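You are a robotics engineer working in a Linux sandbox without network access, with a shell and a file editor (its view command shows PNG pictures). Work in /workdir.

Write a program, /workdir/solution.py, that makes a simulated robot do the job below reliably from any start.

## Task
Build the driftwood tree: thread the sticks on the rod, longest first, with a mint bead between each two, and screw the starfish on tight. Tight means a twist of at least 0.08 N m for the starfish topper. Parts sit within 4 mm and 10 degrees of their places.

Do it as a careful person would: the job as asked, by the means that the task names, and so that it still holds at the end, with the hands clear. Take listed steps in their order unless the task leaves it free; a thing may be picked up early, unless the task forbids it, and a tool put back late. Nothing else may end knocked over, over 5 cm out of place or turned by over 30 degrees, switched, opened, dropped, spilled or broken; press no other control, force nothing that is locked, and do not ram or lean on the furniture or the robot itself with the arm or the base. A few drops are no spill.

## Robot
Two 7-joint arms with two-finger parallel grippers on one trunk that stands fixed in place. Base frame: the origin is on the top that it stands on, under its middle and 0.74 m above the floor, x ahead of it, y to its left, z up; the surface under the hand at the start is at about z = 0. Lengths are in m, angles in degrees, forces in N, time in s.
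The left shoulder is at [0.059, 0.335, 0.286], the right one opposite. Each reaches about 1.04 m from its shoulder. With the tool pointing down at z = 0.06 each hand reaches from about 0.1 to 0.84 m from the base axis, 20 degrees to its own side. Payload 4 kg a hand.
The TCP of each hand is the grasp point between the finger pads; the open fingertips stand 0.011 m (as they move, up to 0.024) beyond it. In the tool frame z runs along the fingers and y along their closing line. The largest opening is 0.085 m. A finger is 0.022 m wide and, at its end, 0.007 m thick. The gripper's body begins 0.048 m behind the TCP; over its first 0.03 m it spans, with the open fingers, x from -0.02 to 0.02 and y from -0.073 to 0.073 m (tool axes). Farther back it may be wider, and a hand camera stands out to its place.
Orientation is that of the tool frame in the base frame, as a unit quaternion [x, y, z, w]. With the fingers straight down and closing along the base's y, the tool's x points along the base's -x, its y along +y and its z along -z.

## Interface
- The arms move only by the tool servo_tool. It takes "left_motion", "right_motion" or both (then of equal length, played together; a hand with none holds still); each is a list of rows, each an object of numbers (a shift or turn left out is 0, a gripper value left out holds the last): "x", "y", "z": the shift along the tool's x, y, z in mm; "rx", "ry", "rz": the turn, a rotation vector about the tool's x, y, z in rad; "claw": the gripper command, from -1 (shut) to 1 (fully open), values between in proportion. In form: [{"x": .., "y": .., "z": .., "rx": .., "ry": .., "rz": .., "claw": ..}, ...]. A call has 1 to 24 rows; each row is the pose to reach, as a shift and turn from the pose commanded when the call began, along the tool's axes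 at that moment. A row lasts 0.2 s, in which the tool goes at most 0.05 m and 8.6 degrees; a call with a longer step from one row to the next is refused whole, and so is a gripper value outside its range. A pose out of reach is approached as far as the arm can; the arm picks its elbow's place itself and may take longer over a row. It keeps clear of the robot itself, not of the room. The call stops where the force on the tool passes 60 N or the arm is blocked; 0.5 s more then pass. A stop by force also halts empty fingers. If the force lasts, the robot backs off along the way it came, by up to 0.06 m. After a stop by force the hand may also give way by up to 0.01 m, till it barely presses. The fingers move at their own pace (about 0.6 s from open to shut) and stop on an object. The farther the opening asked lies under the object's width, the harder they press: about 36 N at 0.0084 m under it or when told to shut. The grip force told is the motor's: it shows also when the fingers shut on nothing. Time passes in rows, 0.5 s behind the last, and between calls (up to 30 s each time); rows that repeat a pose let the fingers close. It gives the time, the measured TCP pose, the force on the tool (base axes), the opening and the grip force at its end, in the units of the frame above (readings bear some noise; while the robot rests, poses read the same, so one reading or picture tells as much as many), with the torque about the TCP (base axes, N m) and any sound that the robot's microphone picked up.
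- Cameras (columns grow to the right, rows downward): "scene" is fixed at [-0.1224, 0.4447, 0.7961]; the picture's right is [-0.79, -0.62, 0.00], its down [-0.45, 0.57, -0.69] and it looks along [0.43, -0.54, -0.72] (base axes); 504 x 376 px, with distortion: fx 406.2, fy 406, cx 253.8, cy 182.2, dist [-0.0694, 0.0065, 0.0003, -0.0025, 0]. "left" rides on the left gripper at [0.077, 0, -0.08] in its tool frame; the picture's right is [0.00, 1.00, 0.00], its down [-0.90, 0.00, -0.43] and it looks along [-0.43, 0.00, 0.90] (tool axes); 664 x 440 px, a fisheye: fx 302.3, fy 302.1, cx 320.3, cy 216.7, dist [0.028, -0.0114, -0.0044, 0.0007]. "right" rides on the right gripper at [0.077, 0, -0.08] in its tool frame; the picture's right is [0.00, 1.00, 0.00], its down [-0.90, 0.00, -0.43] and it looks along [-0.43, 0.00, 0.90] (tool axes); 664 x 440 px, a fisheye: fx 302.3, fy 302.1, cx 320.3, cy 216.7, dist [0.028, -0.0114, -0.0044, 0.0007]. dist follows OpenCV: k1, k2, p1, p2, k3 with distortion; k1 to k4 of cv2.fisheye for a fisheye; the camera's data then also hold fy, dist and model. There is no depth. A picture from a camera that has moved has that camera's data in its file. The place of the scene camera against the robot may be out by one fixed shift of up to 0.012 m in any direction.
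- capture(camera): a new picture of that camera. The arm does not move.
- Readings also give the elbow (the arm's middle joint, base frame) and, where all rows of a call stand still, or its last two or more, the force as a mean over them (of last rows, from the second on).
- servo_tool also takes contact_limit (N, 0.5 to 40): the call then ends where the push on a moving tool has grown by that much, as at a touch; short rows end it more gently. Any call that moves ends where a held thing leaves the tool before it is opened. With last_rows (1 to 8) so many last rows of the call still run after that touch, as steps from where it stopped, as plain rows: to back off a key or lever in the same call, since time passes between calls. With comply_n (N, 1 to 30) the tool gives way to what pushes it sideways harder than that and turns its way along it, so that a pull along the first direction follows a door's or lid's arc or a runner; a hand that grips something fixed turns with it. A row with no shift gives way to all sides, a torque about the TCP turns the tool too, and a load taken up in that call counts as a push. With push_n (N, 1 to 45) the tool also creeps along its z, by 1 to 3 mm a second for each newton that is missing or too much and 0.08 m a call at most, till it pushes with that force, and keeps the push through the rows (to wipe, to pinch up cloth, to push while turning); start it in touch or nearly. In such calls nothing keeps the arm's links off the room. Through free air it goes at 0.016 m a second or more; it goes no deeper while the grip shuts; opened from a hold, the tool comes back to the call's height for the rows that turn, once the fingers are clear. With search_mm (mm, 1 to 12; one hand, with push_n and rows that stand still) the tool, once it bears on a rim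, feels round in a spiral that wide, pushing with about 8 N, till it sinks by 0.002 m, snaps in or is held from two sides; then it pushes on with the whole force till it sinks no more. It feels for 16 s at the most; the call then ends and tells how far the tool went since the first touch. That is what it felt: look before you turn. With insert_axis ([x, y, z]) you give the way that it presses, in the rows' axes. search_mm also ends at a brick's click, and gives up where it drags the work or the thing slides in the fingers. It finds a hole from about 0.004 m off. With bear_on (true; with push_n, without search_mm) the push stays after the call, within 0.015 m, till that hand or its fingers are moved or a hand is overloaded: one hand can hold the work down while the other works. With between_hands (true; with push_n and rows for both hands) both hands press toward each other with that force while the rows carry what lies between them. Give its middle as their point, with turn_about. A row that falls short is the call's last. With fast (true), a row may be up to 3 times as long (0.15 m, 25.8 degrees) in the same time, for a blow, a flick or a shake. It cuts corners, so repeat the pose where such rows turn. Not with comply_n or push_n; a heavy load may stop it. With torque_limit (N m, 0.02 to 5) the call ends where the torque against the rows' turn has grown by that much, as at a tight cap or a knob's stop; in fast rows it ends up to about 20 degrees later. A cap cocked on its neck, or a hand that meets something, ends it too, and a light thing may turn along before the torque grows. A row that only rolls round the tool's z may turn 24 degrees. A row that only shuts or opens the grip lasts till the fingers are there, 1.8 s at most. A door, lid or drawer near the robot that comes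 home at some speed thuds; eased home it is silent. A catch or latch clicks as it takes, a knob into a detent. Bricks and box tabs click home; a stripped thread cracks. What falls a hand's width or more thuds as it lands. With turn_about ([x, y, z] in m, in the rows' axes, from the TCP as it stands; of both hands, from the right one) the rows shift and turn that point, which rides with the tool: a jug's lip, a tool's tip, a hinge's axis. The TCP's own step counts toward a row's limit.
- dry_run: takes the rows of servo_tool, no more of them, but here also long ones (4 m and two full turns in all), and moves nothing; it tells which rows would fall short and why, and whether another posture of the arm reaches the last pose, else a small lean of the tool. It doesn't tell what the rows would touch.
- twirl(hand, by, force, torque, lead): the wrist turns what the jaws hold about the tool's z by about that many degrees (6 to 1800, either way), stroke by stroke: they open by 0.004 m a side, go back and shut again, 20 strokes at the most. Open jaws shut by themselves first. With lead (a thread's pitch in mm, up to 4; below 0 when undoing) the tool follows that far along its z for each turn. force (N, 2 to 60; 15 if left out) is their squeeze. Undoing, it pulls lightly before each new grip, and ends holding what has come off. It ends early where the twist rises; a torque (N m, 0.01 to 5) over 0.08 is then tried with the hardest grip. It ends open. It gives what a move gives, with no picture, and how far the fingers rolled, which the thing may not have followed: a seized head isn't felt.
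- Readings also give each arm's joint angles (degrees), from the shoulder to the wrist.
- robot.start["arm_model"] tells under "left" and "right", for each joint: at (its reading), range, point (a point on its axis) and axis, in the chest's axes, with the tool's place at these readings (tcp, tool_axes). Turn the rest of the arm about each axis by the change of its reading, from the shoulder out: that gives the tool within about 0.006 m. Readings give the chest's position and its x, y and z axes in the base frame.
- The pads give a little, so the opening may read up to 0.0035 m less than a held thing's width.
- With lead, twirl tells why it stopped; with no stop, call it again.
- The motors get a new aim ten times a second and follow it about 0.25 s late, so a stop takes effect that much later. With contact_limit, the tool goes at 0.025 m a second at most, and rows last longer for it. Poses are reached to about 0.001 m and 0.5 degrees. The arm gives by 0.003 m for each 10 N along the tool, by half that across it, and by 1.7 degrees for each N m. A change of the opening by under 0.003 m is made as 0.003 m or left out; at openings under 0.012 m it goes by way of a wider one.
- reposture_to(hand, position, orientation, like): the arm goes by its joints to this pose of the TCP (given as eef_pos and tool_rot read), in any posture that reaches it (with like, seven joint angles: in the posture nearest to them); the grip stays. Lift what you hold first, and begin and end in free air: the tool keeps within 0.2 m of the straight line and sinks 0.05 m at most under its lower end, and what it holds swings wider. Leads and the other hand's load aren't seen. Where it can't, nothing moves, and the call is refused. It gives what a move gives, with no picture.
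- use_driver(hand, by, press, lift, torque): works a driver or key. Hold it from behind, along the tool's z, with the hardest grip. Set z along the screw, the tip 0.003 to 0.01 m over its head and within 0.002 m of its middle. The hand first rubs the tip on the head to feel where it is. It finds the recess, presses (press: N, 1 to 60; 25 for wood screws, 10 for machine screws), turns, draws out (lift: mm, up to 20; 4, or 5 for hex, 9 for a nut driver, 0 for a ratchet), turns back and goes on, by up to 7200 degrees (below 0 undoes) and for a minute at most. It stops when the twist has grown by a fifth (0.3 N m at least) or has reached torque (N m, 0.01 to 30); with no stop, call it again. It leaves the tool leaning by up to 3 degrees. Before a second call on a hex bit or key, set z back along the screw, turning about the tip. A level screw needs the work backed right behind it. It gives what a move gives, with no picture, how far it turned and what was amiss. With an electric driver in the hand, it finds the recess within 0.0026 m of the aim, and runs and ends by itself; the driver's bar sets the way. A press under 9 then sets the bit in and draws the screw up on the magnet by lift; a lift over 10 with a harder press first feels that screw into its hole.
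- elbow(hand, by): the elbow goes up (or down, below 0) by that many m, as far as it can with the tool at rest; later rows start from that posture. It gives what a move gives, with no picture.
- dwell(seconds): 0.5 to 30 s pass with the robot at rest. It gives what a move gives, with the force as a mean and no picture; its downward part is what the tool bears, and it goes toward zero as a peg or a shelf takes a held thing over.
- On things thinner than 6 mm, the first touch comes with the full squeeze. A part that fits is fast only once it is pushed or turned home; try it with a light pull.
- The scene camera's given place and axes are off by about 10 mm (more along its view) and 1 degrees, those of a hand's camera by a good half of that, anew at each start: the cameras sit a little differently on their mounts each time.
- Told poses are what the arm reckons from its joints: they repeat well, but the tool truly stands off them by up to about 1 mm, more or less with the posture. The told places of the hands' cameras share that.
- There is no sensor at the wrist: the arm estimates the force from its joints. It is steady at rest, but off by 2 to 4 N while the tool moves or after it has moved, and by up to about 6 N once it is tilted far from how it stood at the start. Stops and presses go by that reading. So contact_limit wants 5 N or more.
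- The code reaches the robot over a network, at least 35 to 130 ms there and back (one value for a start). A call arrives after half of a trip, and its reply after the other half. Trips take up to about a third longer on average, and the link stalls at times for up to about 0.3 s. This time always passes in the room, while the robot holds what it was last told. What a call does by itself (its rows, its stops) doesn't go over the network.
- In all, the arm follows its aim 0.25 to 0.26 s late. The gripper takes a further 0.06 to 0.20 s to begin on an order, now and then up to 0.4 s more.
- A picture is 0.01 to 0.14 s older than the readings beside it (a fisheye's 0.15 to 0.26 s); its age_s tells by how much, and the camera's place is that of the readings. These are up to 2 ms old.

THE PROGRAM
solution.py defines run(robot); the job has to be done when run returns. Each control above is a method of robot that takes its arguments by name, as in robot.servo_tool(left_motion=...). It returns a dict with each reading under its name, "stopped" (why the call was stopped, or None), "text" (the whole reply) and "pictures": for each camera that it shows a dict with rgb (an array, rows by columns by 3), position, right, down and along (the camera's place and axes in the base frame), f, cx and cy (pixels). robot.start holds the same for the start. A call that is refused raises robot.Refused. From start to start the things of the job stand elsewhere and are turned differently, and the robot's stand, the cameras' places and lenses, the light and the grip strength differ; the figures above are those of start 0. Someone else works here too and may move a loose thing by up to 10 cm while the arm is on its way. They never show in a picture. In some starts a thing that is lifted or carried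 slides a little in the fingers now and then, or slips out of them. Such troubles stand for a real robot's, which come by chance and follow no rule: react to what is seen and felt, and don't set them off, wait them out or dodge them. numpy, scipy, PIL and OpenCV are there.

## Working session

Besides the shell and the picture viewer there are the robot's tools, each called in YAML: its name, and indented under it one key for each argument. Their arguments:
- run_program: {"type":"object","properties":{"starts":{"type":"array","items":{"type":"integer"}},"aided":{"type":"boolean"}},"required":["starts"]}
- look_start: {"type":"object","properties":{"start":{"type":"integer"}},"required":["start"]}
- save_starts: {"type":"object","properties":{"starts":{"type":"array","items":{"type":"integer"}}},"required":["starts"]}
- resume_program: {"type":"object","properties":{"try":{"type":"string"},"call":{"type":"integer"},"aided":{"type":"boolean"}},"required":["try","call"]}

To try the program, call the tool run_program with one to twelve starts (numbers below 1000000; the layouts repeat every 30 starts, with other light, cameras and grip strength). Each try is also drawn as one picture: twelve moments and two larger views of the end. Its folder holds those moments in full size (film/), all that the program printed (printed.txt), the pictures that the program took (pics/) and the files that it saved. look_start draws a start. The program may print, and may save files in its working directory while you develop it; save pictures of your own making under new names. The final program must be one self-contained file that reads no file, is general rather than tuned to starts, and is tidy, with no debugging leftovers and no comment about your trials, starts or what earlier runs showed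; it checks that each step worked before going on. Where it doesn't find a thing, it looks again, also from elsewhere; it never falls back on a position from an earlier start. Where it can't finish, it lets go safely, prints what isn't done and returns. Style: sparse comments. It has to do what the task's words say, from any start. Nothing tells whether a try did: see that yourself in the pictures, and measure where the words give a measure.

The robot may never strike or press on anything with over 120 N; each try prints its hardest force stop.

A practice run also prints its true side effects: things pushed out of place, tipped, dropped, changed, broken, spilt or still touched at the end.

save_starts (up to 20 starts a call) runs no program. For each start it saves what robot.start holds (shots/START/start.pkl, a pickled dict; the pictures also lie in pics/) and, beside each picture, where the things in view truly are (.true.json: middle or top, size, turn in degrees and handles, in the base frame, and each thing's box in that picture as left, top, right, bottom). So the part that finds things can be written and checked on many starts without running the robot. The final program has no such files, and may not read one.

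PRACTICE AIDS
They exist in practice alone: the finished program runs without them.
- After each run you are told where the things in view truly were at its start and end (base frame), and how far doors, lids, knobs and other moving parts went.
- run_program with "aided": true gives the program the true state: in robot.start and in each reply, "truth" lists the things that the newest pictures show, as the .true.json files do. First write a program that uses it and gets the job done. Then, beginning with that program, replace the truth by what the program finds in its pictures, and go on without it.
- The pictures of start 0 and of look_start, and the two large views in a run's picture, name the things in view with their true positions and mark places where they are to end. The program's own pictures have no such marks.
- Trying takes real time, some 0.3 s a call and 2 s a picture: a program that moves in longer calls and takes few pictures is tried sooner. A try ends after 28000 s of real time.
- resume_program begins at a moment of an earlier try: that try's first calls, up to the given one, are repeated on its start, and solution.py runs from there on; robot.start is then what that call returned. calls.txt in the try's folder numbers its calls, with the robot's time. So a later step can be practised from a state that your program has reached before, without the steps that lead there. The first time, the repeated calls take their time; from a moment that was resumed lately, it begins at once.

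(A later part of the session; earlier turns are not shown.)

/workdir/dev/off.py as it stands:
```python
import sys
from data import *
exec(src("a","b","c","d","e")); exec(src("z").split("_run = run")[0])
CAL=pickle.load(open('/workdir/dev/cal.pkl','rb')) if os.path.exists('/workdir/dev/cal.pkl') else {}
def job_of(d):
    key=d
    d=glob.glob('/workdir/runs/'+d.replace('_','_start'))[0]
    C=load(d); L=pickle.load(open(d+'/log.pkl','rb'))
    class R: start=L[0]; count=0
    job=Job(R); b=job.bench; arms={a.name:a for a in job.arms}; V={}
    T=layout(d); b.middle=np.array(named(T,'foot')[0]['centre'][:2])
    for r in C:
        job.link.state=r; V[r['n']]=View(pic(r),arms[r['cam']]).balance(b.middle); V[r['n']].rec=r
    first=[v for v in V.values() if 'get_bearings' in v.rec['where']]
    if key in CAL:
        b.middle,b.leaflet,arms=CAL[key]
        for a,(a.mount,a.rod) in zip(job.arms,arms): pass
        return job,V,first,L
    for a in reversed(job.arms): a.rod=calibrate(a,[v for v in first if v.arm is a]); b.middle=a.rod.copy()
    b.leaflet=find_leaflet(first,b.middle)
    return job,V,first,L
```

```bash
cd /workdir; ls; wc -l src/*; cat mk.sh; cat dev/t21.py
```

```text
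__pycache__
dev
final_v1.py
final_v2.py
mk.sh
pics
runs
shots
solution.py
src
src_v1
src_v2
src_v3
src_v4
src_v5
start0
view
  157 src/a_geom.py
  558 src/b_see.py
  175 src/c_arm.py
  165 src/d_bench.py
  598 src/e_job.py
   87 src/z_debug.py
 1740 total
#!/bin/bash
cd /workdir
if [ "$1" = final ]; then cat src/[a-e]_*.py | grep -v '^ *TRACE(' > solution.py; else cat src/*.py > solution.py; fi
python3 -m py_compile solution.py && wc -l solution.py
from off import *
import io,contextlib
from t14 import rounds
job,V,first,L=job_of('033_132'); b=job.bench; P=job.planner
ns=rounds(V,L)[1]; b.stack=b.places[:6]
with contextlib.redirect_stdout(io.StringIO()):
    job.measure_fan=lambda v:None
    job.take_stock([V[n] for n in ns])
job.link.state=[l for l in L if l['n']==221][0]
sc,g,yaw=job.make_handy(b.places[6]); arm=g.arm; goal=shifted(g.pose,UP*HOVER)
print(sc,arm.name,arm.pose,goal,b.other(arm).pose,b.clearance(arm,np.array([arm.pose,goal])),arm_posture(arm.side,np.array([arm.pose,goal]))[2])
try: t0=time.time(); print(np.array(b.route(arm,goal)))
except Trouble as e: print(e)
print(time.time()-t0)
```

```bash
cd /workdir; cat src/e_job.py
```

```text
class Grip(NamedTuple):
    """Where a part can be pinched: the closing line, the spot, the width and how far the pads may reach below."""
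    line: np.ndarray
    place: np.ndarray
    width: float
    reach: float


@dataclass
class Grasp:
    """A way to take a part. held is the part in the tool frame, bite how far inside their edges the pads touch it."""
    arm: Arm
    part: Part
    held: Part
    width: float
    bite: float

    @property
    def pose(self):
        return self.held.carrier(self.part.centre, self.part.axes)

    def resembles(self, other):
        change = self.pose - other.pose
        return np.linalg.norm(change[:2]) < 0.018 and abs(wrap(change[3], 180)) < 25


def grips(part, anywhere=False):
    x, y, _ = part.axes.T
    if part.kind == "starfish":
        found = [(y, part.centre, part.size[1], 0.022)]
        found += [(unit(a - b), (a + b) / 2, np.linalg.norm(a - b) + 0.003, 0.009)
                  for a, b in itertools.combinations(part.centre + STAR_TIPS @ part.axes.T, 2) if anywhere]
    elif part.kind == "stick":
        offsets = np.linspace(-1, 1, 7) * (part.size[0] / 2 - 0.012) if anywhere else [0]
        found = [(heading(part.yaw + 90), part.centre + offset * x, STICK_WIDTH, 0.007) for offset in offsets]
    else:
        lines = [heading(a) for a in range(0, 180, 15)] if part.upright else [x]
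        found = [(line, part.centre, BEAD_WIDTH, 0.01) for line in lines]
    return [Grip(way * line, *more) for line, *more in found for way in (1, -1) if abs(line[2]) < 0.7]


def leans_for(part):
    """Leans at which the rod passes the hand while it holds a part at its place."""
    if part.kind == "starfish":
        return (0,)
    depth = ROD_TOP - part.centre[2]
    return (12, 26, 36, 40)[int(depth > 0.05) + int(depth > 0.108):]


def column(pose, height):
    return np.array([shifted(pose, UP * height * share) for share in (0, 0.2, 0.5, 1)])


def merit(gaps, rooms, enough=0.015):
    if gaps.min() < 0.001 or rooms.min() < 0:
        return -np.inf
    return 2 * min(gaps.min() / enough, 1) + min(rooms.min() / 25, 1)


def ranked(options):
    return sorted((option for option in options if option[0] > -np.inf), key=lambda option: -option[0])


class Planner:
    """Chooses grasps and places."""

    def __init__(self, bench):
        self.bench = bench

    def vantage(self, arm, target, way, heights):
        """A pose whose camera looks down on a target from a side, or None."""
        bench = self.bench
        for height in heights:
            eye = target + height * UP + 0.08 * heading(way)
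            poses = np.array([pose_with(CAMERA_AT, eye, yaw, lean)
                              for yaw in range(0, 360, 15) for lean in range(-35, 11, 15)])
            gaps, rooms = bench.leeway(arm, poses, hand_balls(0.085), bench.obstacles() + arm_boxes(bench.other(arm)))
            aim = tool_axes(poses) @ CAMERA_AXES[:, 2] @ unit(target - eye)
            usable = (gaps > 0.025) & (rooms > 5) & (aim > 0.88)
            if usable.any():
                scores = 10 * aim + np.minimum(rooms / 25, 1) - abs(wrap(poses[:, 3] - arm.pose[3])) / 200
                return poses[usable][scores[usable].argmax()]
        return None

    def grasp(self, arm, part, grip, lean, aside=0.0):
        """The hand on a grip, with its pads' lowest corner just clear of what the part rests on."""
        line, place, width, reach = grip
        slope = np.degrees(np.arcsin(line[2]))
        give = 5 if part.kind == "starfish" else 15
        tool = turned(bearing(line) - 90, 0, slope - np.clip(slope, -give, give)) @ turned(0, -lean) @ FINGERS_DOWN
        place = place - UP * width / 2 * (abs(line[2]) - abs(tool[2, 1]))
        ground = part.bottom[2] if part.sure else ground_under(place, self.bench.middle)
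        reach = np.clip(place[2] - ground - 0.0013 - (width / 2 + 0.007) * abs(tool[2, 1]), 0.005, reach)
        sin, cos = np.sin(np.radians(abs(lean))), np.cos(np.radians(lean))
        least_bite = 0.002 if part.kind == "stick" else 0.0035
        x = max(0.0, PAD_HALF - (reach - least_bite * cos) / (sin + 1e-9)) + aside
        bite = (reach - (PAD_HALF - x) * sin) / cos
        pad = [x if lean >= 0 else -x, 0, finger_tip(width) - bite]
        return Grasp(arm, part, part.in_tool(pose_from(place - tool @ pad, tool)), width, min(bite, PAD_HALF - abs(x)))

    def at_part(self, grasp, boxes):
        bench, part = self.bench, grasp.part
        if ground_under(part.centre, bench.middle) < BOARD_TOP:
            boxes = boxes + [bench.board()]
        poses = column(grasp.pose, HOVER)
        gaps, rooms = bench.leeway(grasp.arm, poses, hand_balls(grasp.width + SLACK), boxes + part.prongs)
        if gaps.min() > 0:
            lifted = box_gaps(part.balls + np.pad(poses[:, :3] - poses[0, :3], ((0, 0), (0, 1)))[:, None], boxes)
            if lifted.min() < min(lifted[0], 0) - 0.004:
                return -np.inf
        own_side = grasp.arm.side * (part.centre[1] - bench.middle[1]) > 0
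        failures = sum(grasp.resembles(miss) for miss in bench.misses)
        return merit(gaps, rooms) + 0.5 * own_side - 0.7 * failures

    def at_rod(self, goal, boxes):
        """For each arm and lean, how good the hand's headings are that set a part in its place."""
        scores = {}
        for arm, lean, grip in itertools.product(self.bench.arms, leans_for(goal), grips(goal)):
            grasp = self.grasp(arm, goal, grip, lean)
            poses = column(grasp.pose, ROD_TOP + 0.02 - goal.bottom[2])
            score = merit(*self.bench.leeway(arm, poses, hand_balls(grasp.width + SLACK), boxes), enough=0.03)
            scores.setdefault((arm, lean), []).append((score - lean / 100, grasp.pose[3]))
        return scores

    def threadings(self, part, endings, boxes):
        """Ways to bring an upright part onto the rod: merit, grasp and the hand's heading there."""
        for ((arm, lean), ends), grip in itertools.product(endings.items(), grips(part)):
            grasp = self.grasp(arm, part, grip, lean)
            yaw = grasp.pose[3]
            score, end = max((score - abs(wrap(end - yaw)) / 300, end) for score, end in ends)
            yield score + self.at_part(grasp, boxes), grasp, end

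    def shifts(self, part, boxes, leans=range(-60, 51, 5), asides=(-0.006, -0.003, 0, 0.003, 0.006)):
        """Ways to set a part down elsewhere, upright if possible: merit, grasp and the roll that it will rest at."""
        rolls = {"stick": (0,), "bead": (0, 180, 90, -90), "starfish": (0, 90, -90)}[part.kind]
        for arm, grip, lean, aside in itertools.product(self.bench.arms, grips(part, anywhere=True), leans, asides):
            grasp = self.grasp(arm, part, grip, lean, aside)
            if grasp.bite < 0.0019:
                continue
            balls = hand_balls(grasp.width)
            score = self.at_part(grasp, boxes) + 300 * min(grasp.bite, 0.007) - abs(grasp.pose[4:]) @ [0.01, 0.02]
            score -= 15 * np.linalg.norm(grip.place - part.centre) * (part.kind == "stick")
            for roll in (0,) if part.sure else rolls:
                up = turned(0, 0, roll)[2]
                heights = (balls[:, :3] - grasp.held.centre) @ grasp.held.axes @ up - balls[:, 3]
                heights += abs(up) @ part.size / 2
                _, sideways, down = -grasp.held.axes @ up
                if down > 0.4 and heights[balls[:, 2] < -0.06].min() > 0.008:
                    awkward = 4 * (1 - down) ** 2 + abs(sideways) - 400 * min(heights.min(), 0)
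                    yield score - awkward - 4 * (abs(roll) == 90), grasp, roll

    def best_threading(self, parts, goal):
        bench = self.bench
        endings = self.at_rod(goal, bench.surroundings(parts[0]))
        return ranked(option for part in parts for option in
                      self.threadings(part, endings, bench.obstacles(part, finished=goal.kind == "starfish")))[:1]

    def best_shift(self, parts):
        options = [option for part in parts for option in self.shifts(part, self.bench.obstacles(part))]
        unlike = {}
        for _, grasp, roll in ranked(options):
            unlike.setdefault((grasp.arm, roll, *np.round(grasp.pose[3:] / 20)), (grasp, roll))
        for grasp, roll in list(unlike.values())[:40]:
            if self.resting_place(grasp.arm, grasp.held, grasp.width, roll, grasp.part):
                return grasp, roll
        return None

    def best_turn(self, stick, turn):
        """The best way to turn a stick on the rod by one of its ends: merit, arm and the hand's poses."""
        bench, options = self.bench, []
        yaws = stick.yaw + np.linspace(0, turn, 16)
        swept = box_gaps(np.array([replace(stick, axes=turned(yaw)).balls for yaw in yaws]), bench.surroundings())
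        if swept.min() < min(swept[0], 0):
            return []
        pad, balls = [0, 0, finger_tip(STICK_WIDTH) - 0.007], hand_balls(2 * STICK_WIDTH)
        choices = itertools.product(bench.arms, (0, 180), (0, 180), (0, 0.007, 0.014), range(-45, 46, 15))
        for arm, end, facing, inset, lean in choices:
            radius = stick.size[0] / 2 - inset
            arc = np.array([pose_with(pad, stick.centre + radius * heading(a), a + facing, lean) for a in yaws + end])
            ways_in = [bench.drawn_back(arc[i], height) for i in (0, -1) for height in np.linspace(0, HOVER, 8)]
            score = merit(*bench.leeway(arm, np.r_[arc, ways_in], balls, bench.obstacles(stick)), enough=0.008)
            options.append((score + 40 * inset - abs(lean) / 100, arm, arc))
        return ranked(options)[:1]

    def swings(self, part):
        """Turns of the whole stack that let a hand get at a part under it, each with its merit."""
        stack = self.bench.stack
        for turn in (40, -40, 70, -70) if stack else ():
            boxes = self.bench.obstacles(part, *stack) + [padded(replace(p, axes=turned(p.yaw + turn))) for p in stack]
            for score, _, _ in ranked(self.shifts(part, boxes, range(-45, 46, 15), (0,)))[:1]:
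                yield score - abs(turn) / 100, turn

    def blockers(self, part):
        """The loose parts without any one of which a hand could get at this one."""
        return [other for other in self.bench.loose
                if other is not part and np.linalg.norm(other.centre - part.centre) < 0.12
                and ranked(self.shifts(part, self.bench.obstacles(part, other), range(-45, 46, 15), (0,)))]

    def resting_place(self, arm, held, width, roll, instead_of=None):
        """The held part on a free spot of the board from where it can be taken further, or None."""
        bench = self.bench
        boxes, later = (bench.obstacles(instead_of, finished=finished) for finished in (False, held.kind == "starfish"))
        hand_rooms = [(part.centre + 0.1 * UP, turned(part.yaw), (0.06, 0.16 if part.kind == "stick" else 0.06, 0.14))
                      for part in bench.loose if part is not instead_of]
        height = abs(turned(0, 0, roll)[2]) @ held.size
        spots = grid([*bench.middle, BOARD_TOP + height / 2], 0.1, 0.28, 0.02).reshape(-1, 3)
        hand, options = hand_balls(width + SLACK), []
        for axes in (turned(yaw, 0, roll) for yaw in range(0, 360, 15)):
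            balls = replace(held, centre=np.zeros(3), axes=axes).balls + np.pad(spots, ((0, 0), (0, 1)))[:, None]
            poses = held.carrier(np.zeros(3), axes) + np.pad(spots, ((0, 0), (0, 3)))
            free = box_gaps(balls, later + hand_rooms)
            usable = (free > 0.008) & (joint_room(arm_posture(arm.side, poses)[2]) > 0)
            if usable.any():
                gaps, rooms = np.min([bench.leeway(arm, poses[usable] + [0, 0, lift, 0, 0, 0], hand, boxes)
                                      for lift in (0, HOVER)], 0)
                scores = np.clip([free[usable] / 0.06, gaps / 0.02, rooms / 15], 0, 1).prod(0)
                options += [(score, place, axes) for score, place in zip(scores, spots[usable]) if score > 0.04]
        np.random.default_rng(0).shuffle(options)
        goal = next(part for part in bench.places[bench.built:] if part.size == held.size)
        endings = self.at_rod(goal, [bench.leaflet])
        places = []
        for score, place, axes in ranked(options)[:300]:
            part = replace(held, centre=place, axes=axes, sure=False)
            if part.upright:
                onward = self.threadings(part, endings, later)
            else:
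                onward = self.shifts(part, boxes, (-45, 45), (0,))
            places += [(2 * score + option[0], part) for option in ranked(onward)[:1]]
            if len(places) == 24:
                break
        return ranked(places)[0][1] if places else None


class Job:
    def __init__(self, robot):
        self.link = Link(robot)
        self.arms = [Arm(self.link, name) for name in SIDES]
        self.bench = Bench(self.arms)
        self.planner = Planner(self.bench)
        self.rounds = 0

    # Looking

    def look(self, arm):
        return arm.look().balance(self.bench.middle)

    def find_bench(self):
        for arm in self.arms:
            x, y, z = arm.pose[:3]
            arm.line(np.array([x, y, max(z, 0.35), 15 * arm.side, 0, 0]))
        for x, y, z in ((0.33, 0.22, 0.36), (0.36, 0.17, 0.42), (0.3, 0.27, 0.44)):
            views = []
            for arm in self.arms:
                arm.line(np.array([x, y * arm.side, z, 90 * arm.side, -25, 0]))
                arm.raise_elbow(np.inf)
                views.append(arm.look())
            feet = [foot for foot in map(find_foot, views) if foot is not None]
            if feet:
                self.bench.middle = np.mean(feet, 0)[:2]
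                views = [view.balance(self.bench.middle) for view in views]
                self.bench.leaflet = find_leaflet(views, self.bench.middle)
                if self.bench.leaflet:
                    return views
        raise Trouble("the slate foot or the leaflet is nowhere to be seen")

    def circle_rod(self, arm, height):
        self.clear_for(arm)
        views = []
        for yaw, lean, way in ((70, -15, -90), (110, -25, 0), (140, -8, 180), (190, -15, 90)):
            place = np.r_[self.bench.middle, ROD_TOP + height] + 0.015 * heading(way * arm.side)
            self.bench.travel(arm, pose_with(CAMERA_AT, place, yaw * arm.side, lean))
            views.append(self.look(arm))
        return views

    def get_bearings(self):
        views = self.find_bench()
        for arm in reversed(self.arms):
            for height in (0.135, 0.15, 0.165):
                if arm.rod is None:
                    views += self.circle_rod(arm, height)
                    arm.rod = calibrate(arm, [view for view in views if view.arm is arm])
            if arm.rod is None:
                raise Trouble(f"the {arm.name} camera can't make out the rod")
            self.bench.middle = arm.rod.copy()
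        self.bench.leaflet = find_leaflet(views, self.bench.middle) or self.bench.leaflet
        self.take_stock(views)
< truncated lines 287-293 >
...ose is not None:
                self.bench.travel(arm, pose)
                arm.open(0.085)
                views.append(self.look(arm))
        return views

    def look_round(self):
        self.rounds += 1
        ways = 130 + 50 * self.rounds + np.array([0, 120, 240])
        views = [view for arm in self.arms for view in
                 self.survey(arm, np.r_[self.bench.middle + [0.04, 0.19 * arm.side], 0], ways, (0.42, 0.47))]
        leaflet = find_leaflet(views, self.bench.middle)
        if leaflet and np.allclose(leaflet[2], self.bench.leaflet[2], atol=0.03):
            self.bench.leaflet = leaflet
        self.take_stock(views)

    def looks(self, views, kind, *but):
        """Each view with a mask of the known things that could hide such a part or pass for one."""
        bench = self.bench
        boxes = [padded(part) for part in bench.loose if part.sure] + bench.tree(*but) + bench.fixtures()
        if kind == "stick":
            boxes += [bench.leaflet, block(*bench.middle + LABEL_AT, *LABEL_SIZE, 0, BOARD_TOP)]
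        return [(view, view.clear_of(boxes)) for view in views]

    def take_stock(self, views):
        """Finds the loose parts: by their holes, else where they were, else by their colour."""
        bench = self.bench
        seen = parts_with_holes(views, bench.middle)
        covered = [part for part in bench.loose
                   if part.sure and part.kind == "stick" and any(shows(view, part) for view in views)]
        missing, bench.loose = bench.places[bench.built:], []
        for part in seen + covered:
            taken = [other.box for other in bench.loose if part in seen] + bench.tree() + [bench.leaflet]
            wanted = [goal for goal in missing if goal.size == part.size]
            if wanted and not bench.doubted(part) and box_gaps(np.r_[part.centre, 0.004][None, None], taken)[0] > 0:
                bench.loose.append(part)
                missing.remove(wanted[0])
        if bench.stack:
            self.measure_fan(views)
        for goal in {goal.kind: goal for goal in reversed(missing)}.values():
            looks = self.looks(views, goal.kind)
            part = spot(goal, looks, bench.middle, bench.leaflet)
            if part:
                part, misfit = outline(part, looks, bench.middle)
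                bench.loose.append(replace(part, sure=part.sure and misfit < 0.35 and not bench.doubted(part)))
        TRACE("stock", self)

    def measure_fan(self, views):
        sticks, places = self.bench.stack[::2], self.bench.places[:self.bench.built:2]
        for stick, yaw in zip(sticks, fan_seen(places, self.looks(views, "stick", *sticks))):
            stick.axes = turned(yaw)
        TRACE("fan", self)

    def inspect(self, part):
        """Measures from close by how a part lies that is not sure."""
        bench = self.bench
        ways, heights = np.arange(45, 405, 90) + 20 * self.rounds, (0.2, 0.27, 0.34)
        arm = max(self.arms, key=lambda arm: arm.side * part.centre[1] + sum(
            self.planner.vantage(arm, part.centre, way, heights) is not None for way in ways))
        views = self.survey(arm, part.centre, ways, heights)
        found, misfit = outline(part, self.looks(views, part.kind), bench.middle)
        if misfit > 0.8:
            raise Trouble(f"the {part.kind} can't be made out")
        part.centre, part.axes, part.sure = found.centre, found.axes, found.sure
        TRACE("inspected", self, arm, part)

    def find_again(self, arm, part):
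        view = self.look(arm)
        if part.kind == "starfish" or not part.sure:
            look = (view, view.unhidden) if part.sure else self.looks([view], part.kind)[0]
            found, misfit = fit_outline(part, [sight_of(part, *look)], guesses=[[1, 1, 1]], placing=lambda x: (
                part.centre + np.r_[x[:2], 0] / 1000, turned(x[2]) @ part.axes))
            TRACE("note", self, "misfit", round(misfit, 2), np.round(1000 * (found.centre - part.centre), 1))
            near = [found] if misfit < (1.5 if part.kind == "stick" else 0.8) else []
        else:
            near = flat_parts(view, self.bench.middle, part.centre[:2], 0.02, 0.02, part.size[0])
        near = [found for found in near
                if found.kind == part.kind and np.linalg.norm(found.centre - part.centre) < 0.01]
        if not near:
            raise Trouble(f"the {part.kind} is no longer where it was")
        if part.sure:
            part.centre, part.axes = near[0].centre, turned(wrap(near[0].yaw - part.yaw, 180)) @ part.axes
        TRACE("found", self, arm, part)

    # Moving

    def park(self, arm):
        goal = np.array([0.38, self.bench.middle[1] + 0.45 * arm.side, 0.26, 90 * arm.side, 0, 0])
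        if np.linalg.norm(arm.pose[:3] - goal[:3]) > 0.02:
            self.bench.travel(arm, goal)
            arm.raise_elbow(np.inf)

    def clear_for(self, arm):
        self.park(self.bench.other(arm))

    def pick(self, grasp):
        arm, part = grasp.arm, grasp.part
        self.clear_for(arm)
        hover = shifted(grasp.pose, UP * HOVER)
        arm.open(grasp.width + SLACK)
        self.bench.travel(arm, hover)
        self.bench.misses.append(grasp)
        self.find_again(arm, part)
        try:
            arm.lower(grasp.pose, ((0.02, 0.008, 12), (0.005, 0.004, 8), (0, 0.0015, 8)))
            if arm.pose[2] > grasp.pose[2] + 0.004:
                raise Trouble(f"the fingers met something beside the {part.kind}")
            if part.sure and not still_there(self.look(arm), part, self.bench.obstacles(part)):
                raise Trouble(f"the {part.kind} is not between the fingers")
            held = part.in_tool(arm.pose)
            arm.shut()
            TRACE("note", self, "shut", arm.width, np.round(1000 * (arm.pose - grasp.pose)[:3], 1))
            if abs(arm.width - grasp.width) > (0.006 if part.sure or part.kind == "starfish" else grasp.width - 0.01):
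                arm.open(grasp.width + SLACK)
                raise Trouble(f"the fingers missed the {part.kind}")
            arm.load = replace(grasp.held, centre=held.centre * [1, 0, 1] + grasp.held.centre * [0, 1, 0])
            self.bench.loose.remove(part)
            self.bench.misses.clear()
        finally:
            arm.line(hover, stride=0.015)
        TRACE("held", self, arm)
        arm.check_grip()

    def put_down(self, arm, roll=0):
        """Sets the load on a free spot; a stick held on edge is set aslant, so that it tips flat."""
        on_edge = arm.load.kind == "stick" and arm.width < (STICK_WIDTH + STICK_HEIGHT) / 2 - 0.002
        part = self.planner.resting_place(arm, arm.load, arm.width, 38 if on_edge else roll)
        if part is None:
            raise Trouble(f"there is no room for the {arm.load.kind}")
        goal = arm.load.carrier(part.centre, part.axes)
        self.bench.travel(arm, shifted(goal, UP * HOVER))
        arm.lower(goal, ((0.012, 0.005, 10), (-0.008, 0.001, 6)))
        TRACE("put", self, arm)
        arm.let_go()
        if on_edge:
            arm.line(shifted(arm.pose, -0.028 * tool_axes(goal)[:, 2]), stride=0.004)
        arm.line(shifted(arm.pose, UP * HOVER), stride=0.015)

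    # Building

    def make_handy(self, goal):
        """Plans how a part gets to its place; if need be, it is first set down somewhere else."""
        for _ in range(TRIES):
            parts = [part for part in self.bench.loose if part.size == goal.size]
            if not parts:
                raise Trouble(f"the next {goal.kind} is not in view")
            if not any(part.sure for part in parts):
                self.inspect(parts[0])
            parts = [part for part in parts if part.sure] or parts
            plans = self.planner.best_threading(parts, goal) if parts[0].sure else []
            if plans:
                return plans[0]
            if not (self.shift(parts) or self.uncover(parts[0]) or self.shift(self.planner.blockers(parts[0]))):
                break
            self.look_round()
        raise Trouble(f"no hand can bring the {goal.kind} to the rod")

    def shift(self, parts):
        """Sets one of the parts down in a better place, if a hand can."""
        plan = self.planner.best_shift(parts)
        if plan:
            grasp, roll = plan
            TRACE("note", self, "RESCUE", grasp.part.kind, grasp.part.size[0], grasp.arm.name, np.round(grasp.pose[3:]), round(grasp.width, 3), "roll", roll)
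            self.pick(grasp)
            self.put_down(grasp.arm, roll)
        return bool(plan)

    def turn_stick(self, stick, turn):
        """Turns a stick on the rod by one of its ends, if a hand can. What lies on it turns along."""
        plans = self.planner.best_turn(stick, turn)
        for _, arm, arc in plans:
            TRACE("note", self, "TURN", arm.name, np.round(arc[0] * [1000, 1000, 1000, 1, 1, 1]), turn)
            self.clear_for(arm)
            arm.open(2 * STICK_WIDTH)
            self.bench.travel(arm, self.bench.drawn_back(arc[0], HOVER))
            if not arm.line(arc[0], stride=0.004, contact_limit=8):
                arm.shut()
                arm.follow(arc, contact_limit=15)
                TRACE("note", self, "turned", arm.width, self.link.state["stopped"], arm.reading("wrist_force"))
                arm.open(2 * STICK_WIDTH)
            arm.line(self.bench.drawn_back(arm.pose, HOVER), stride=0.015)
        return bool(plans)

    def uncover(self, part):
        near = np.linalg.norm(part.centre[:2] - self.bench.middle) < (STICK_LENGTHS[0] + part.size[0]) / 2 + 0.02
        return near and any(self.turn_stick(self.bench.stack[0], turn) for _, turn in ranked(self.planner.swings(part)))

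    def straighten(self):
        """Turns the sticks on the rod back to their places, from the bottom up."""
        bench = self.bench
        for _ in range(TRIES):
            fallen = any(part.kind == "stick" and not part.sure for part in bench.loose)
            if fallen or not bench.askew or not self.turn_stick(*bench.askew[0]):
                return
            self.look_round()

    def bring_to_rod(self):
        """Holds the next part over the rod. Returns the arm and its pose with the part in place."""
        self.straighten()
        goal = self.bench.places[self.bench.built]
        _, grasp, yaw = self.make_handy(goal)
        TRACE("note", self, "PLAN", self.bench.built, grasp.part.kind, grasp.arm.name, np.round([*grasp.pose[3:5], yaw]), self.link.state["time"])
        arm, axes = grasp.arm, turned(yaw - grasp.pose[3]) @ grasp.part.axes
        self.pick(grasp)
        home = arm.load.carrier(np.r_[arm.rod, goal.centre[2]], axes)
        try:
            self.bench.travel(arm, shifted(home, UP * (ROD_TOP + 0.02 - goal.bottom[2])))
        except Trouble:
            # What slips right over the rod may well be on it.
            if not arm.slipped or np.linalg.norm(arm.pose[:2] - home[:2]) > 0.008:
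                raise
        TRACE("held", self, arm)
        return arm, home

    def add_layer(self):
        arm, home = self.bring_to_rod()
        kind, width = arm.load.kind, arm.width
        depth = ROD_TOP - arm.load.in_room(home).bottom[2]
        seat = home.copy()
        try:
            for _ in range(6):
                if arm.slipped and not arm.regain([shifted(seat, UP * (depth - STUD)), seat], width):
                    arm.load = None
                    raise Trouble(f"the {kind} slipped out of the fingers")
                stopped = arm.lower(seat, ((depth + 0.006, 0.003, 8), (depth - STUD - 0.005, 0.0015, 6),
                                           (0.008, 0.008, 10), (-0.008, 0.001, 6)))
                TRACE("note", self, "lowered", "tip %.1f seat %.1f" % (1000 * (arm.pose[2] - home[2] - depth), 1000 * (arm.pose[2] - home[2])), arm.reading("wrist_force"))
                if arm.slipped:
                    continue
                if not stopped or arm.pose[2] < seat[2] + 0.005:
                    break
                arm.feel_for_hole(6)
                seat[:2] = arm.pose[:2]
                TRACE("note", self, "search", np.round((arm.pose[:3] - home[:3] - UP * depth) @ turned(home[3]) * 1000, 1), arm.reading("wrist_force"))
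                if np.linalg.norm(seat - home) > 0.009:
                    raise Trouble(f"the {kind} missed the rod")
            TRACE("held", self, arm)
            if abs(arm.pose[2] - home[2]) > 0.007:
                raise Trouble(f"the {kind} did not come to rest at its height")
            arm.let_go()
            self.bench.stack.append(self.bench.places[self.bench.built])
        finally:
            arm.line(shifted(seat, UP * (depth + 0.02)))

    def top_off(self):
        self.make_handy(self.bench.places[-1])
        arm, home = self.bring_to_rod()
        try:
            arm.seat_starfish(home)
            arm.load = None
            arm.tighten()
            self.bench.stack.append(replace(self.bench.places[-1], axes=turned(arm.pose[3])))
        finally:
            if arm.load is None:
                arm.open(0.08)
            arm.line(shifted(arm.pose, UP * HOVER))

    def insist(self, step):
        """Does a step; after a trouble it frees the hands, looks round and begins the step anew."""
        for tries_left in reversed(range(TRIES)):
            try:
                if tries_left < TRIES - 1:
                    self.free_hands()
                    self.look_round()
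                return step()
            except Trouble as trouble:
                TRACE("note", self, "TROUBLE", trouble)
                if not tries_left:
                    raise
                print(f"Starting this step again, because {trouble}.")

    def free_hands(self):
        for arm in self.arms:
            if arm.load is not None:
                arm.shut()
                if not arm.slipped:
                    self.put_down(arm)
            arm.load = None

    def build(self):
        bench = self.bench
        # The starfish must not stand where the branches will cover it.
        self.insist(lambda: self.make_handy(bench.places[-1]))
        while bench.built < len(bench.places) - 1:
            self.insist(self.add_layer)
        self.insist(self.top_off)

    def run(self):
        try:
            self.get_bearings()
            self.build()
            print("The tree is built and the starfish is tight.")
            for stick, turn in self.bench.askew:
                print(f"Not done: the {1000 * stick.size[0]:.0f} mm stick is still turned by {abs(turn):.0f} degrees.")
        except Trouble as trouble:
            layers = 2 * len(STICK_LENGTHS) - 1
            print(f"Not done: {layers - self.bench.built} of {layers} sticks and beads, and the starfish,",
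                  f"because {trouble}.")
        if self.bench.leaflet is not None:
            for step in (self.free_hands, *(functools.partial(self.park, arm) for arm in self.arms)):
                with contextlib.suppress(Trouble):
                    step()


def run(robot):
    Job(robot).run()
```

```bash
cd /workdir; cat src/a_geom.py src/d_bench.py
```

```text
"""Builds the driftwood tree: sticks and beads onto the rod, then the starfish."""
import contextlib
import functools
import itertools
import time
from dataclasses import dataclass, replace
from typing import NamedTuple

import cv2
import numpy as np
from scipy.optimize import least_squares
from scipy.spatial.transform import Rotation

# The kit, in metres. FAN is each stick's turn in the leaflet's view from above.
BOARD_SIZE, BOARD_TOP = (0.26, 0.68), 0.012
FOOT_SIZE, FOOT_TOP, ROD_TOP = 0.11, 0.052, 0.218
STICK_LENGTHS = (0.190, 0.165, 0.140, 0.115, 0.090, 0.065)
STICK_WIDTH, STICK_HEIGHT = 0.025, 0.013
BEAD_WIDTH, BEAD_HEIGHT = 0.022, 0.016
BEAD_SIZE = (BEAD_WIDTH, BEAD_WIDTH, BEAD_HEIGHT)
HOLE, STUD, PITCH = 0.008, 0.0105, 0.001  # STUD is the length of the rod's thinner, threaded end
THREAD_TURN = 2053  # degrees from setting the starfish on until it is tight
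STAR_SIZE = (0.054, 0.016, 0.064)
STAR_HUB = np.array([0, 0, 0.0036])
STAR_ARMS = np.array([[np.sin(a), 0, np.cos(a)] for a in np.radians(range(0, 360, 72))])
STAR_TIPS = STAR_HUB + 0.027 * STAR_ARMS
SOCKET_AT = np.array([0, 0, -0.025])
PEG_AT, PEG_TOP = np.array([0.06, -0.115]), 0.02
LABEL_AT, LABEL_SIZE = np.array([-0.117, 0]), (0.022, 0.12)
LEAFLET_LEAN = 27
FAN = (8, -24, 20, -10, 28, -6)

# The robot. A pose is x, y, z of the TCP, then yaw (the heading from the camera
# to the fingers), lean (above 0 the camera is low) and roll, in degrees.
SIDES = {"left": 1, "right": -1}
UPPER_ARM, FOREARM, HAND = 0.4208, 0.3143, 0.3095
PAD_HALF, SLACK, HOVER = 0.011, 0.014, 0.07
CAMERA_AT = np.array([0.077, 0.0, -0.08])
REACH = np.array([1, 1, 1, 0.003, 0.004, 0.004])  # about how far the hand sweeps per unit of a pose
CAMERA_AXES = Rotation.from_euler("xyz", [-25.5, 0, 90], degrees=True).as_matrix()
UP = np.array([0.0, 0.0, 1.0])
FINGERS_DOWN = np.diag([-1.0, 1.0, -1.0])
STROKE_ENDS = {"left": 30, "right": 135}  # the yaw at which a half turn of the starfish ends
TIGHT = 0.45  # N m; the arm's own estimate wavers by up to 0.3 while it turns
WIND_UP = 15  # degrees that the pads give under that twist
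TRIES = 8


class Trouble(Exception):
    """A step did not work."""


def wrap(angle, period=360.0):
    return (angle + period / 2) % period - period / 2


def unit(v):
    return v / np.linalg.norm(v, axis=-1, keepdims=True)


def heading(yaw):
    return np.array([np.cos(np.radians(yaw)), np.sin(np.radians(yaw)), 0.0])


def bearing(v):
    return float(np.degrees(np.arctan2(v[1], v[0])))


def turned(yaw, pitch=0.0, roll=0.0):
    return Rotation.from_euler("ZYX", [yaw, pitch, roll], degrees=True).as_matrix()


def tool_axes(pose):
    angles = np.asarray(pose, float)[..., 3:] * [1, -1, 1]
    return Rotation.from_euler("ZYX", angles, degrees=True).as_matrix() @ FINGERS_DOWN


def pose_from(position, axes):
    angles = Rotation.from_matrix(axes @ FINGERS_DOWN).as_euler("ZYX", degrees=True)
    return np.r_[position, angles * [1, -1, 1]]


def pose_with(tool_point, place, yaw, lean, roll=0.0):
    """The pose that brings a point of the tool to a place."""
    pose = np.r_[place, yaw, lean, roll].astype(float)
    pose[:3] -= tool_axes(pose) @ tool_point
    return pose


def shifted(pose, by):
    return np.r_[pose[:3] + by, pose[3:]]


def finger_tip(width):
    return np.sqrt(0.057 ** 2 - (width / 2 - 0.006) ** 2) - 0.033


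def hand_balls(width):
    """Balls (x, y, z, radius) that cover the hand, in the tool frame."""
    half, tip = 500 * width, 1000 * finger_tip(width)
    balls = [(-43, 0, -104, 25), (86, -9, -103, 20), (86, 9, -103, 20), (55, 0, -112, 14)]
    balls += [(58, y, -155, 28) for y in (-22, 22)]
    balls += [(0, y, z, 22) for y in (-28, 0, 28) for z in (-68, -90)]
    balls += [(0, 0, z, 47) for z in (-130, -170, -215, -260, -310)]
    for s in (1, -1):
        balls += [(x, s * (half + 3.5), tip - 3.5, 4) for x in (-8, 0, 8)]
        balls += [(x, s * (half + 7), tip - back, 7.5) for x in (-5, 5) for back in (12, 23, 35)]
        for x in (-7, 7):
            balls += [(x, s * (half + 12), tip - 49, 10), (x, s * (half + 25), tip - 52, 10),
                      (x, s * (38 + 0.55 * half), tip - 70, 11), (x, s * (53 + 0.25 * half), -70, 12)]
    return np.array(balls) / 1000


def shoulder_of(side):
    return np.array([0.06, 0.33 * side, 0.2858])


def arm_posture(side, poses):
    """Elbow, wrist and joint angles for each pose, with the elbow up."""
    axes = tool_axes(poses)
    shoulder = shoulder_of(side)
    wrist = poses[:, :3] - HAND * axes[:, :, 2]
    span = np.linalg.norm(wrist - shoulder, axis=1, keepdims=True)
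    out = (wrist - shoulder) / span
    hinge = unit(np.cross(UP, out))
    along = np.minimum((UPPER_ARM ** 2 - FOREARM ** 2 + span ** 2) / (2 * span * UPPER_ARM), 1)
    upper = along * out + np.sqrt(1 - along ** 2) * np.cross(out, hinge)
    elbow = shoulder + UPPER_ARM * upper
    fore = unit(wrist - elbow)
    t = np.stack([np.cross(hinge, fore), hinge, fore], 1) @ axes
    joints = [-side * np.arctan2(out[:, 1], out[:, 0]),
              np.arctan2((upper * np.cross(hinge, UP)).sum(1), upper[:, 2]),
              np.zeros(len(poses)),
              np.arccos(np.clip((upper * fore).sum(1), -1, 1)),
              side * np.arctan2(t[:, 1, 2], t[:, 0, 2]),
              np.arccos(np.clip(t[:, 2, 2], -1, 1)),
              side * np.arctan2(-t[:, 2, 1], t[:, 2, 0])]
    return elbow, wrist, np.degrees(joints).T


def joint_room(joints):
    """How far postures are from the ends of a comfortable range, in degrees."""
    j = abs(joints.T)
    return np.min([88 - j[0], 2 * (joints[:, 1] + 34), 3 * (141 - j[3]), j[3] - 35,
                   155 - j[4], 2 * (j[5] - 10), 114 - j[5], 135 - j[6]], 0)


def box_gaps(balls, boxes):
    """The least gap between each set of balls (sets, balls, 4) and the boxes (centre, axes, size)."""
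    gaps = np.full(len(balls), np.inf)
    for centre, axes, size in boxes:
        over = abs((balls[..., :3] - centre) @ axes) - np.asarray(size) / 2
        gap = np.linalg.norm(np.maximum(over, 0), axis=-1) + np.minimum(over.max(-1), 0)
        gaps = np.minimum(gaps, (gap - balls[..., 3]).min(-1))
    return gaps


def limb_box(a, b, width):
    along = unit(b - a)
    across = unit(np.cross(along, [0.3, 1.0, 0.1]))
    axes = np.c_[along, across, np.cross(along, across)]
    return (a + b) / 2, axes, (np.linalg.norm(b - a) + width, width, width)


def arm_boxes(arm):
    pose, elbow = arm.pose, arm.reading("elbow")
    axes = tool_axes(pose)
    return [(pose[:3] + axes @ [0, 0, -0.03], axes, (0.04, 0.15, 0.11)),
            (pose[:3] + axes @ [0.025, 0, -0.21], axes, (0.17, 0.11, 0.26)),
            limb_box(elbow, pose[:3] - HAND * axes[:, 2], 0.14), limb_box(elbow, shoulder_of(arm.side), 0.14)]


def block(x, y, size_x, size_y, bottom, top):
    return np.array([x, y, (bottom + top) / 2]), np.eye(3), (size_x, size_y, top - bottom)


def padded(part):
    return part.centre, part.axes, np.add(part.size, [0.008, 0.012, 0.004])


class Bench:
    """What stands where, and the arms' ways between those things."""

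    def __init__(self, arms):
        self.arms = arms
        self.middle = None
        self.leaflet = None
        self.loose = []
        self.misses = []  # the grasps that have failed since the last one that worked
        self.stack = []  # the parts on the rod

    @property
    def built(self):
        return len(self.stack)

    @property
    def places(self):
        """Where the parts go, from the bottom up. The starfish is set on so that it faces front once tight."""
        parts, seat = [], FOOT_TOP
        for length, fan in zip(STICK_LENGTHS, FAN):
            layers = [("bead", BEAD_SIZE), ("stick", (length, STICK_WIDTH, STICK_HEIGHT))]
            for kind, size in layers if parts else layers[1:]:
                parts.append(Part(kind, np.r_[self.middle, seat + size[2] / 2], turned(90 + fan), size))
                seat += size[2]
        top = np.r_[self.middle, ROD_TOP + STAR_SIZE[2] / 2]
        return parts + [Part("starfish", top, turned(90 + THREAD_TURN), STAR_SIZE)]

    @property
    def askew(self):
        """The sticks on the rod that are turned from their places, each with the turn back."""
        turns = [(stick, wrap(90 + fan - stick.yaw, 180)) for stick, fan in zip(self.stack[::2], FAN)]
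        return [(stick, turn) for stick, turn in turns if abs(turn) > 7]

    def doubted(self, part):
        return any(np.linalg.norm(miss.part.centre[:2] - part.centre[:2]) < 0.015 for miss in self.misses)

    def drawn_back(self, pose, height):
        """A pose lifted up and away from the tree."""
        return shifted(pose, height * np.r_[0.7 * unit(pose[:2] - self.middle), 1])

    def board(self):
        return block(*self.middle, *BOARD_SIZE, 0, BOARD_TOP)

    def ground(self):
        return [block(0.3, 0, 3, 3, -0.5, 0), self.board()]

    def tree(self, *but, finished=False):
        layers = self.places[:-1] if finished else self.stack
        return [block(*self.middle, 0.008, 0.008, 0, ROD_TOP)] + [padded(part) for part in layers if part not in but]

    def foot(self):
        return [block(*self.middle, FOOT_SIZE, FOOT_SIZE, 0, FOOT_TOP),
                block(*self.middle, FOOT_SIZE + 0.014, FOOT_SIZE + 0.014, 0, BOARD_TOP + 0.01)]

    def fixtures(self):
        """The peg on the board, the limits of the work space and the robot's stand."""
        x, y = self.middle
        return [block(*self.middle + PEG_AT, 0.008, 0.008, 0, PEG_TOP),
                block(x + 0.86, y, 1, 3, 0, 2), block(x, y - 1.14, 3, 1, 0, 2),
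                block(0, 0, 0.09, 0.09, 0, 1), block(0, 0, 0.18, 0.12, 0, 0.12),
                block(0.06, 0.33, 0.1, 0.1, 0, 0.3), block(0.06, -0.33, 0.1, 0.1, 0, 0.3)]

    def surroundings(self, *but):
        return [part.box for part in self.loose if part not in but] + [self.leaflet] + self.fixtures()

    def obstacles(self, *but, finished=False):
        return self.foot() + self.tree(*but, finished=finished) + self.surroundings(*but)

    def other(self, arm):
        return self.arms[0] if arm is self.arms[1] else self.arms[1]

    def leeway(self, arm, poses, balls, boxes):
        """For each pose, the gap to the boxes (behind the fingers, also to the ground) and the room in the joints."""
        elbow, wrist, joints = arm_posture(arm.side, poses)
        hand = poses[:, None, :3] + balls[:, :3] @ tool_axes(poses).transpose(0, 2, 1)
        limbs = [elbow + t * (wrist - elbow) for t in (0, 0.25, 0.5, 0.75)] + [(2 * elbow + shoulder_of(arm.side)) / 3]
        centres = np.concatenate([hand, np.stack(limbs, 1)], 1)
        radii = np.broadcast_to(np.r_[balls[:, 3], [0.055] * len(limbs)][:, None], centres.shape[:2] + (1,))
        placed = np.concatenate([centres, radii], 2)
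        body = placed[:, np.flatnonzero(balls[:, 2] < -0.06)]
        return np.minimum(box_gaps(placed, boxes), box_gaps(body, self.ground())), joint_room(joints)

    def clearance(self, arm, poses):
        """The leeway of the hand as it is, with its load, from everything."""
        balls = hand_balls(arm.width)
        if arm.load is not None:
            balls = np.r_[balls, arm.load.balls]
        return self.leeway(arm, poses, balls, self.ground() + self.obstacles() + arm_boxes(self.other(arm)))

    def route(self, arm, goal):
        """Corners of a clear way from where the hand is to the goal."""
        start = arm.pose
        gaps, rooms = self.clearance(arm, np.array([start, goal]))

        def clear(corners):
            poses = np.concatenate([steps(a, b, 0.012, 3.0) for a, b in zip(corners, corners[1:])])
            if joint_room(arm_posture(arm.side, poses)[2]).min() < min(0, rooms.min()) - 1:
                return False
            gone = np.cumsum(np.linalg.norm(np.diff(poses, axis=0, prepend=[start]) * REACH, axis=1))
            wanted = np.minimum(gaps[0] + 0.15 * gone, gaps[1] + 0.15 * (gone[-1] - gone)) - 0.004
            return (self.clearance(arm, poses)[0] >= np.minimum(wanted, 0.018)).all()

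        def length(corners):
            return np.linalg.norm(np.diff(corners, axis=0) * REACH, axis=1).sum()

        turn = wrap(goal[3] - start[3])
        ends = [np.r_[goal[:3], start[3] + t, goal[4:]] for t in (turn, turn - np.copysign(360, turn))]
        scatter = np.random.default_rng(0)
        for spread in (0, 0.3, 0.6, 1, 1, 1):
            ways = []
            for end in ends:
                ways.append([start, end])
                for lift in (0, 0.03, 0.07) if spread == 0 else scatter.uniform(-0.15, 0.15, 60):
                    height = max(start[2], end[2]) + lift
                    up, over = (shifted(p, UP * max(0, height - p[2])) for p in (start, end))
                    detour = scatter.normal([0.04, 0, 0.06, 0, 0, 0], [0.09, 0.12, 0.08, 25, 22, 0])
                    via = (up + over) / 2 + spread * detour
                    ways += [[start, up, via, over, end], [start, up, via, end], [start, via, over, end]]
            for way in sorted(ways, key=length):
                if clear(way):
                    return way
        raise Trouble(f"the {arm.name} hand has no clear way")

    def travel(self, arm, goal):
        """Goes to a pose in stages, short enough to keep the elbow in its place."""
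        way = self.route(arm, goal)
        stride = 0.04 if arm.load is None else 0.025
        legs = [steps(a, b, stride) for a, b in zip(way, way[1:]) if not np.allclose(a, b)]
        poses = np.concatenate(legs + [way[-1:]])
        swing = np.cumsum(abs(np.diff(arm_posture(arm.side, np.r_[way[:1], poses])[2], axis=0)).max(1))
        stages = swing * np.ceil(swing[-1] / 40) // (swing[-1] + 1)
        for stage in np.unique(stages):
            arm.raise_elbow(self.clearance(arm, arm.pose[None])[0][0])
            stopped = arm.follow(poses[stages == stage])
            if arm.load is not None and arm.slipped:
                raise Trouble(f"the {arm.load.kind} slipped out of the fingers")
            if stopped:
                raise Trouble(f"the {arm.name} hand was stopped: {stopped}")
        if np.linalg.norm(arm.pose[:3] - goal[:3]) > 0.008:
            raise Trouble(f"the {arm.name} hand fell short")
```

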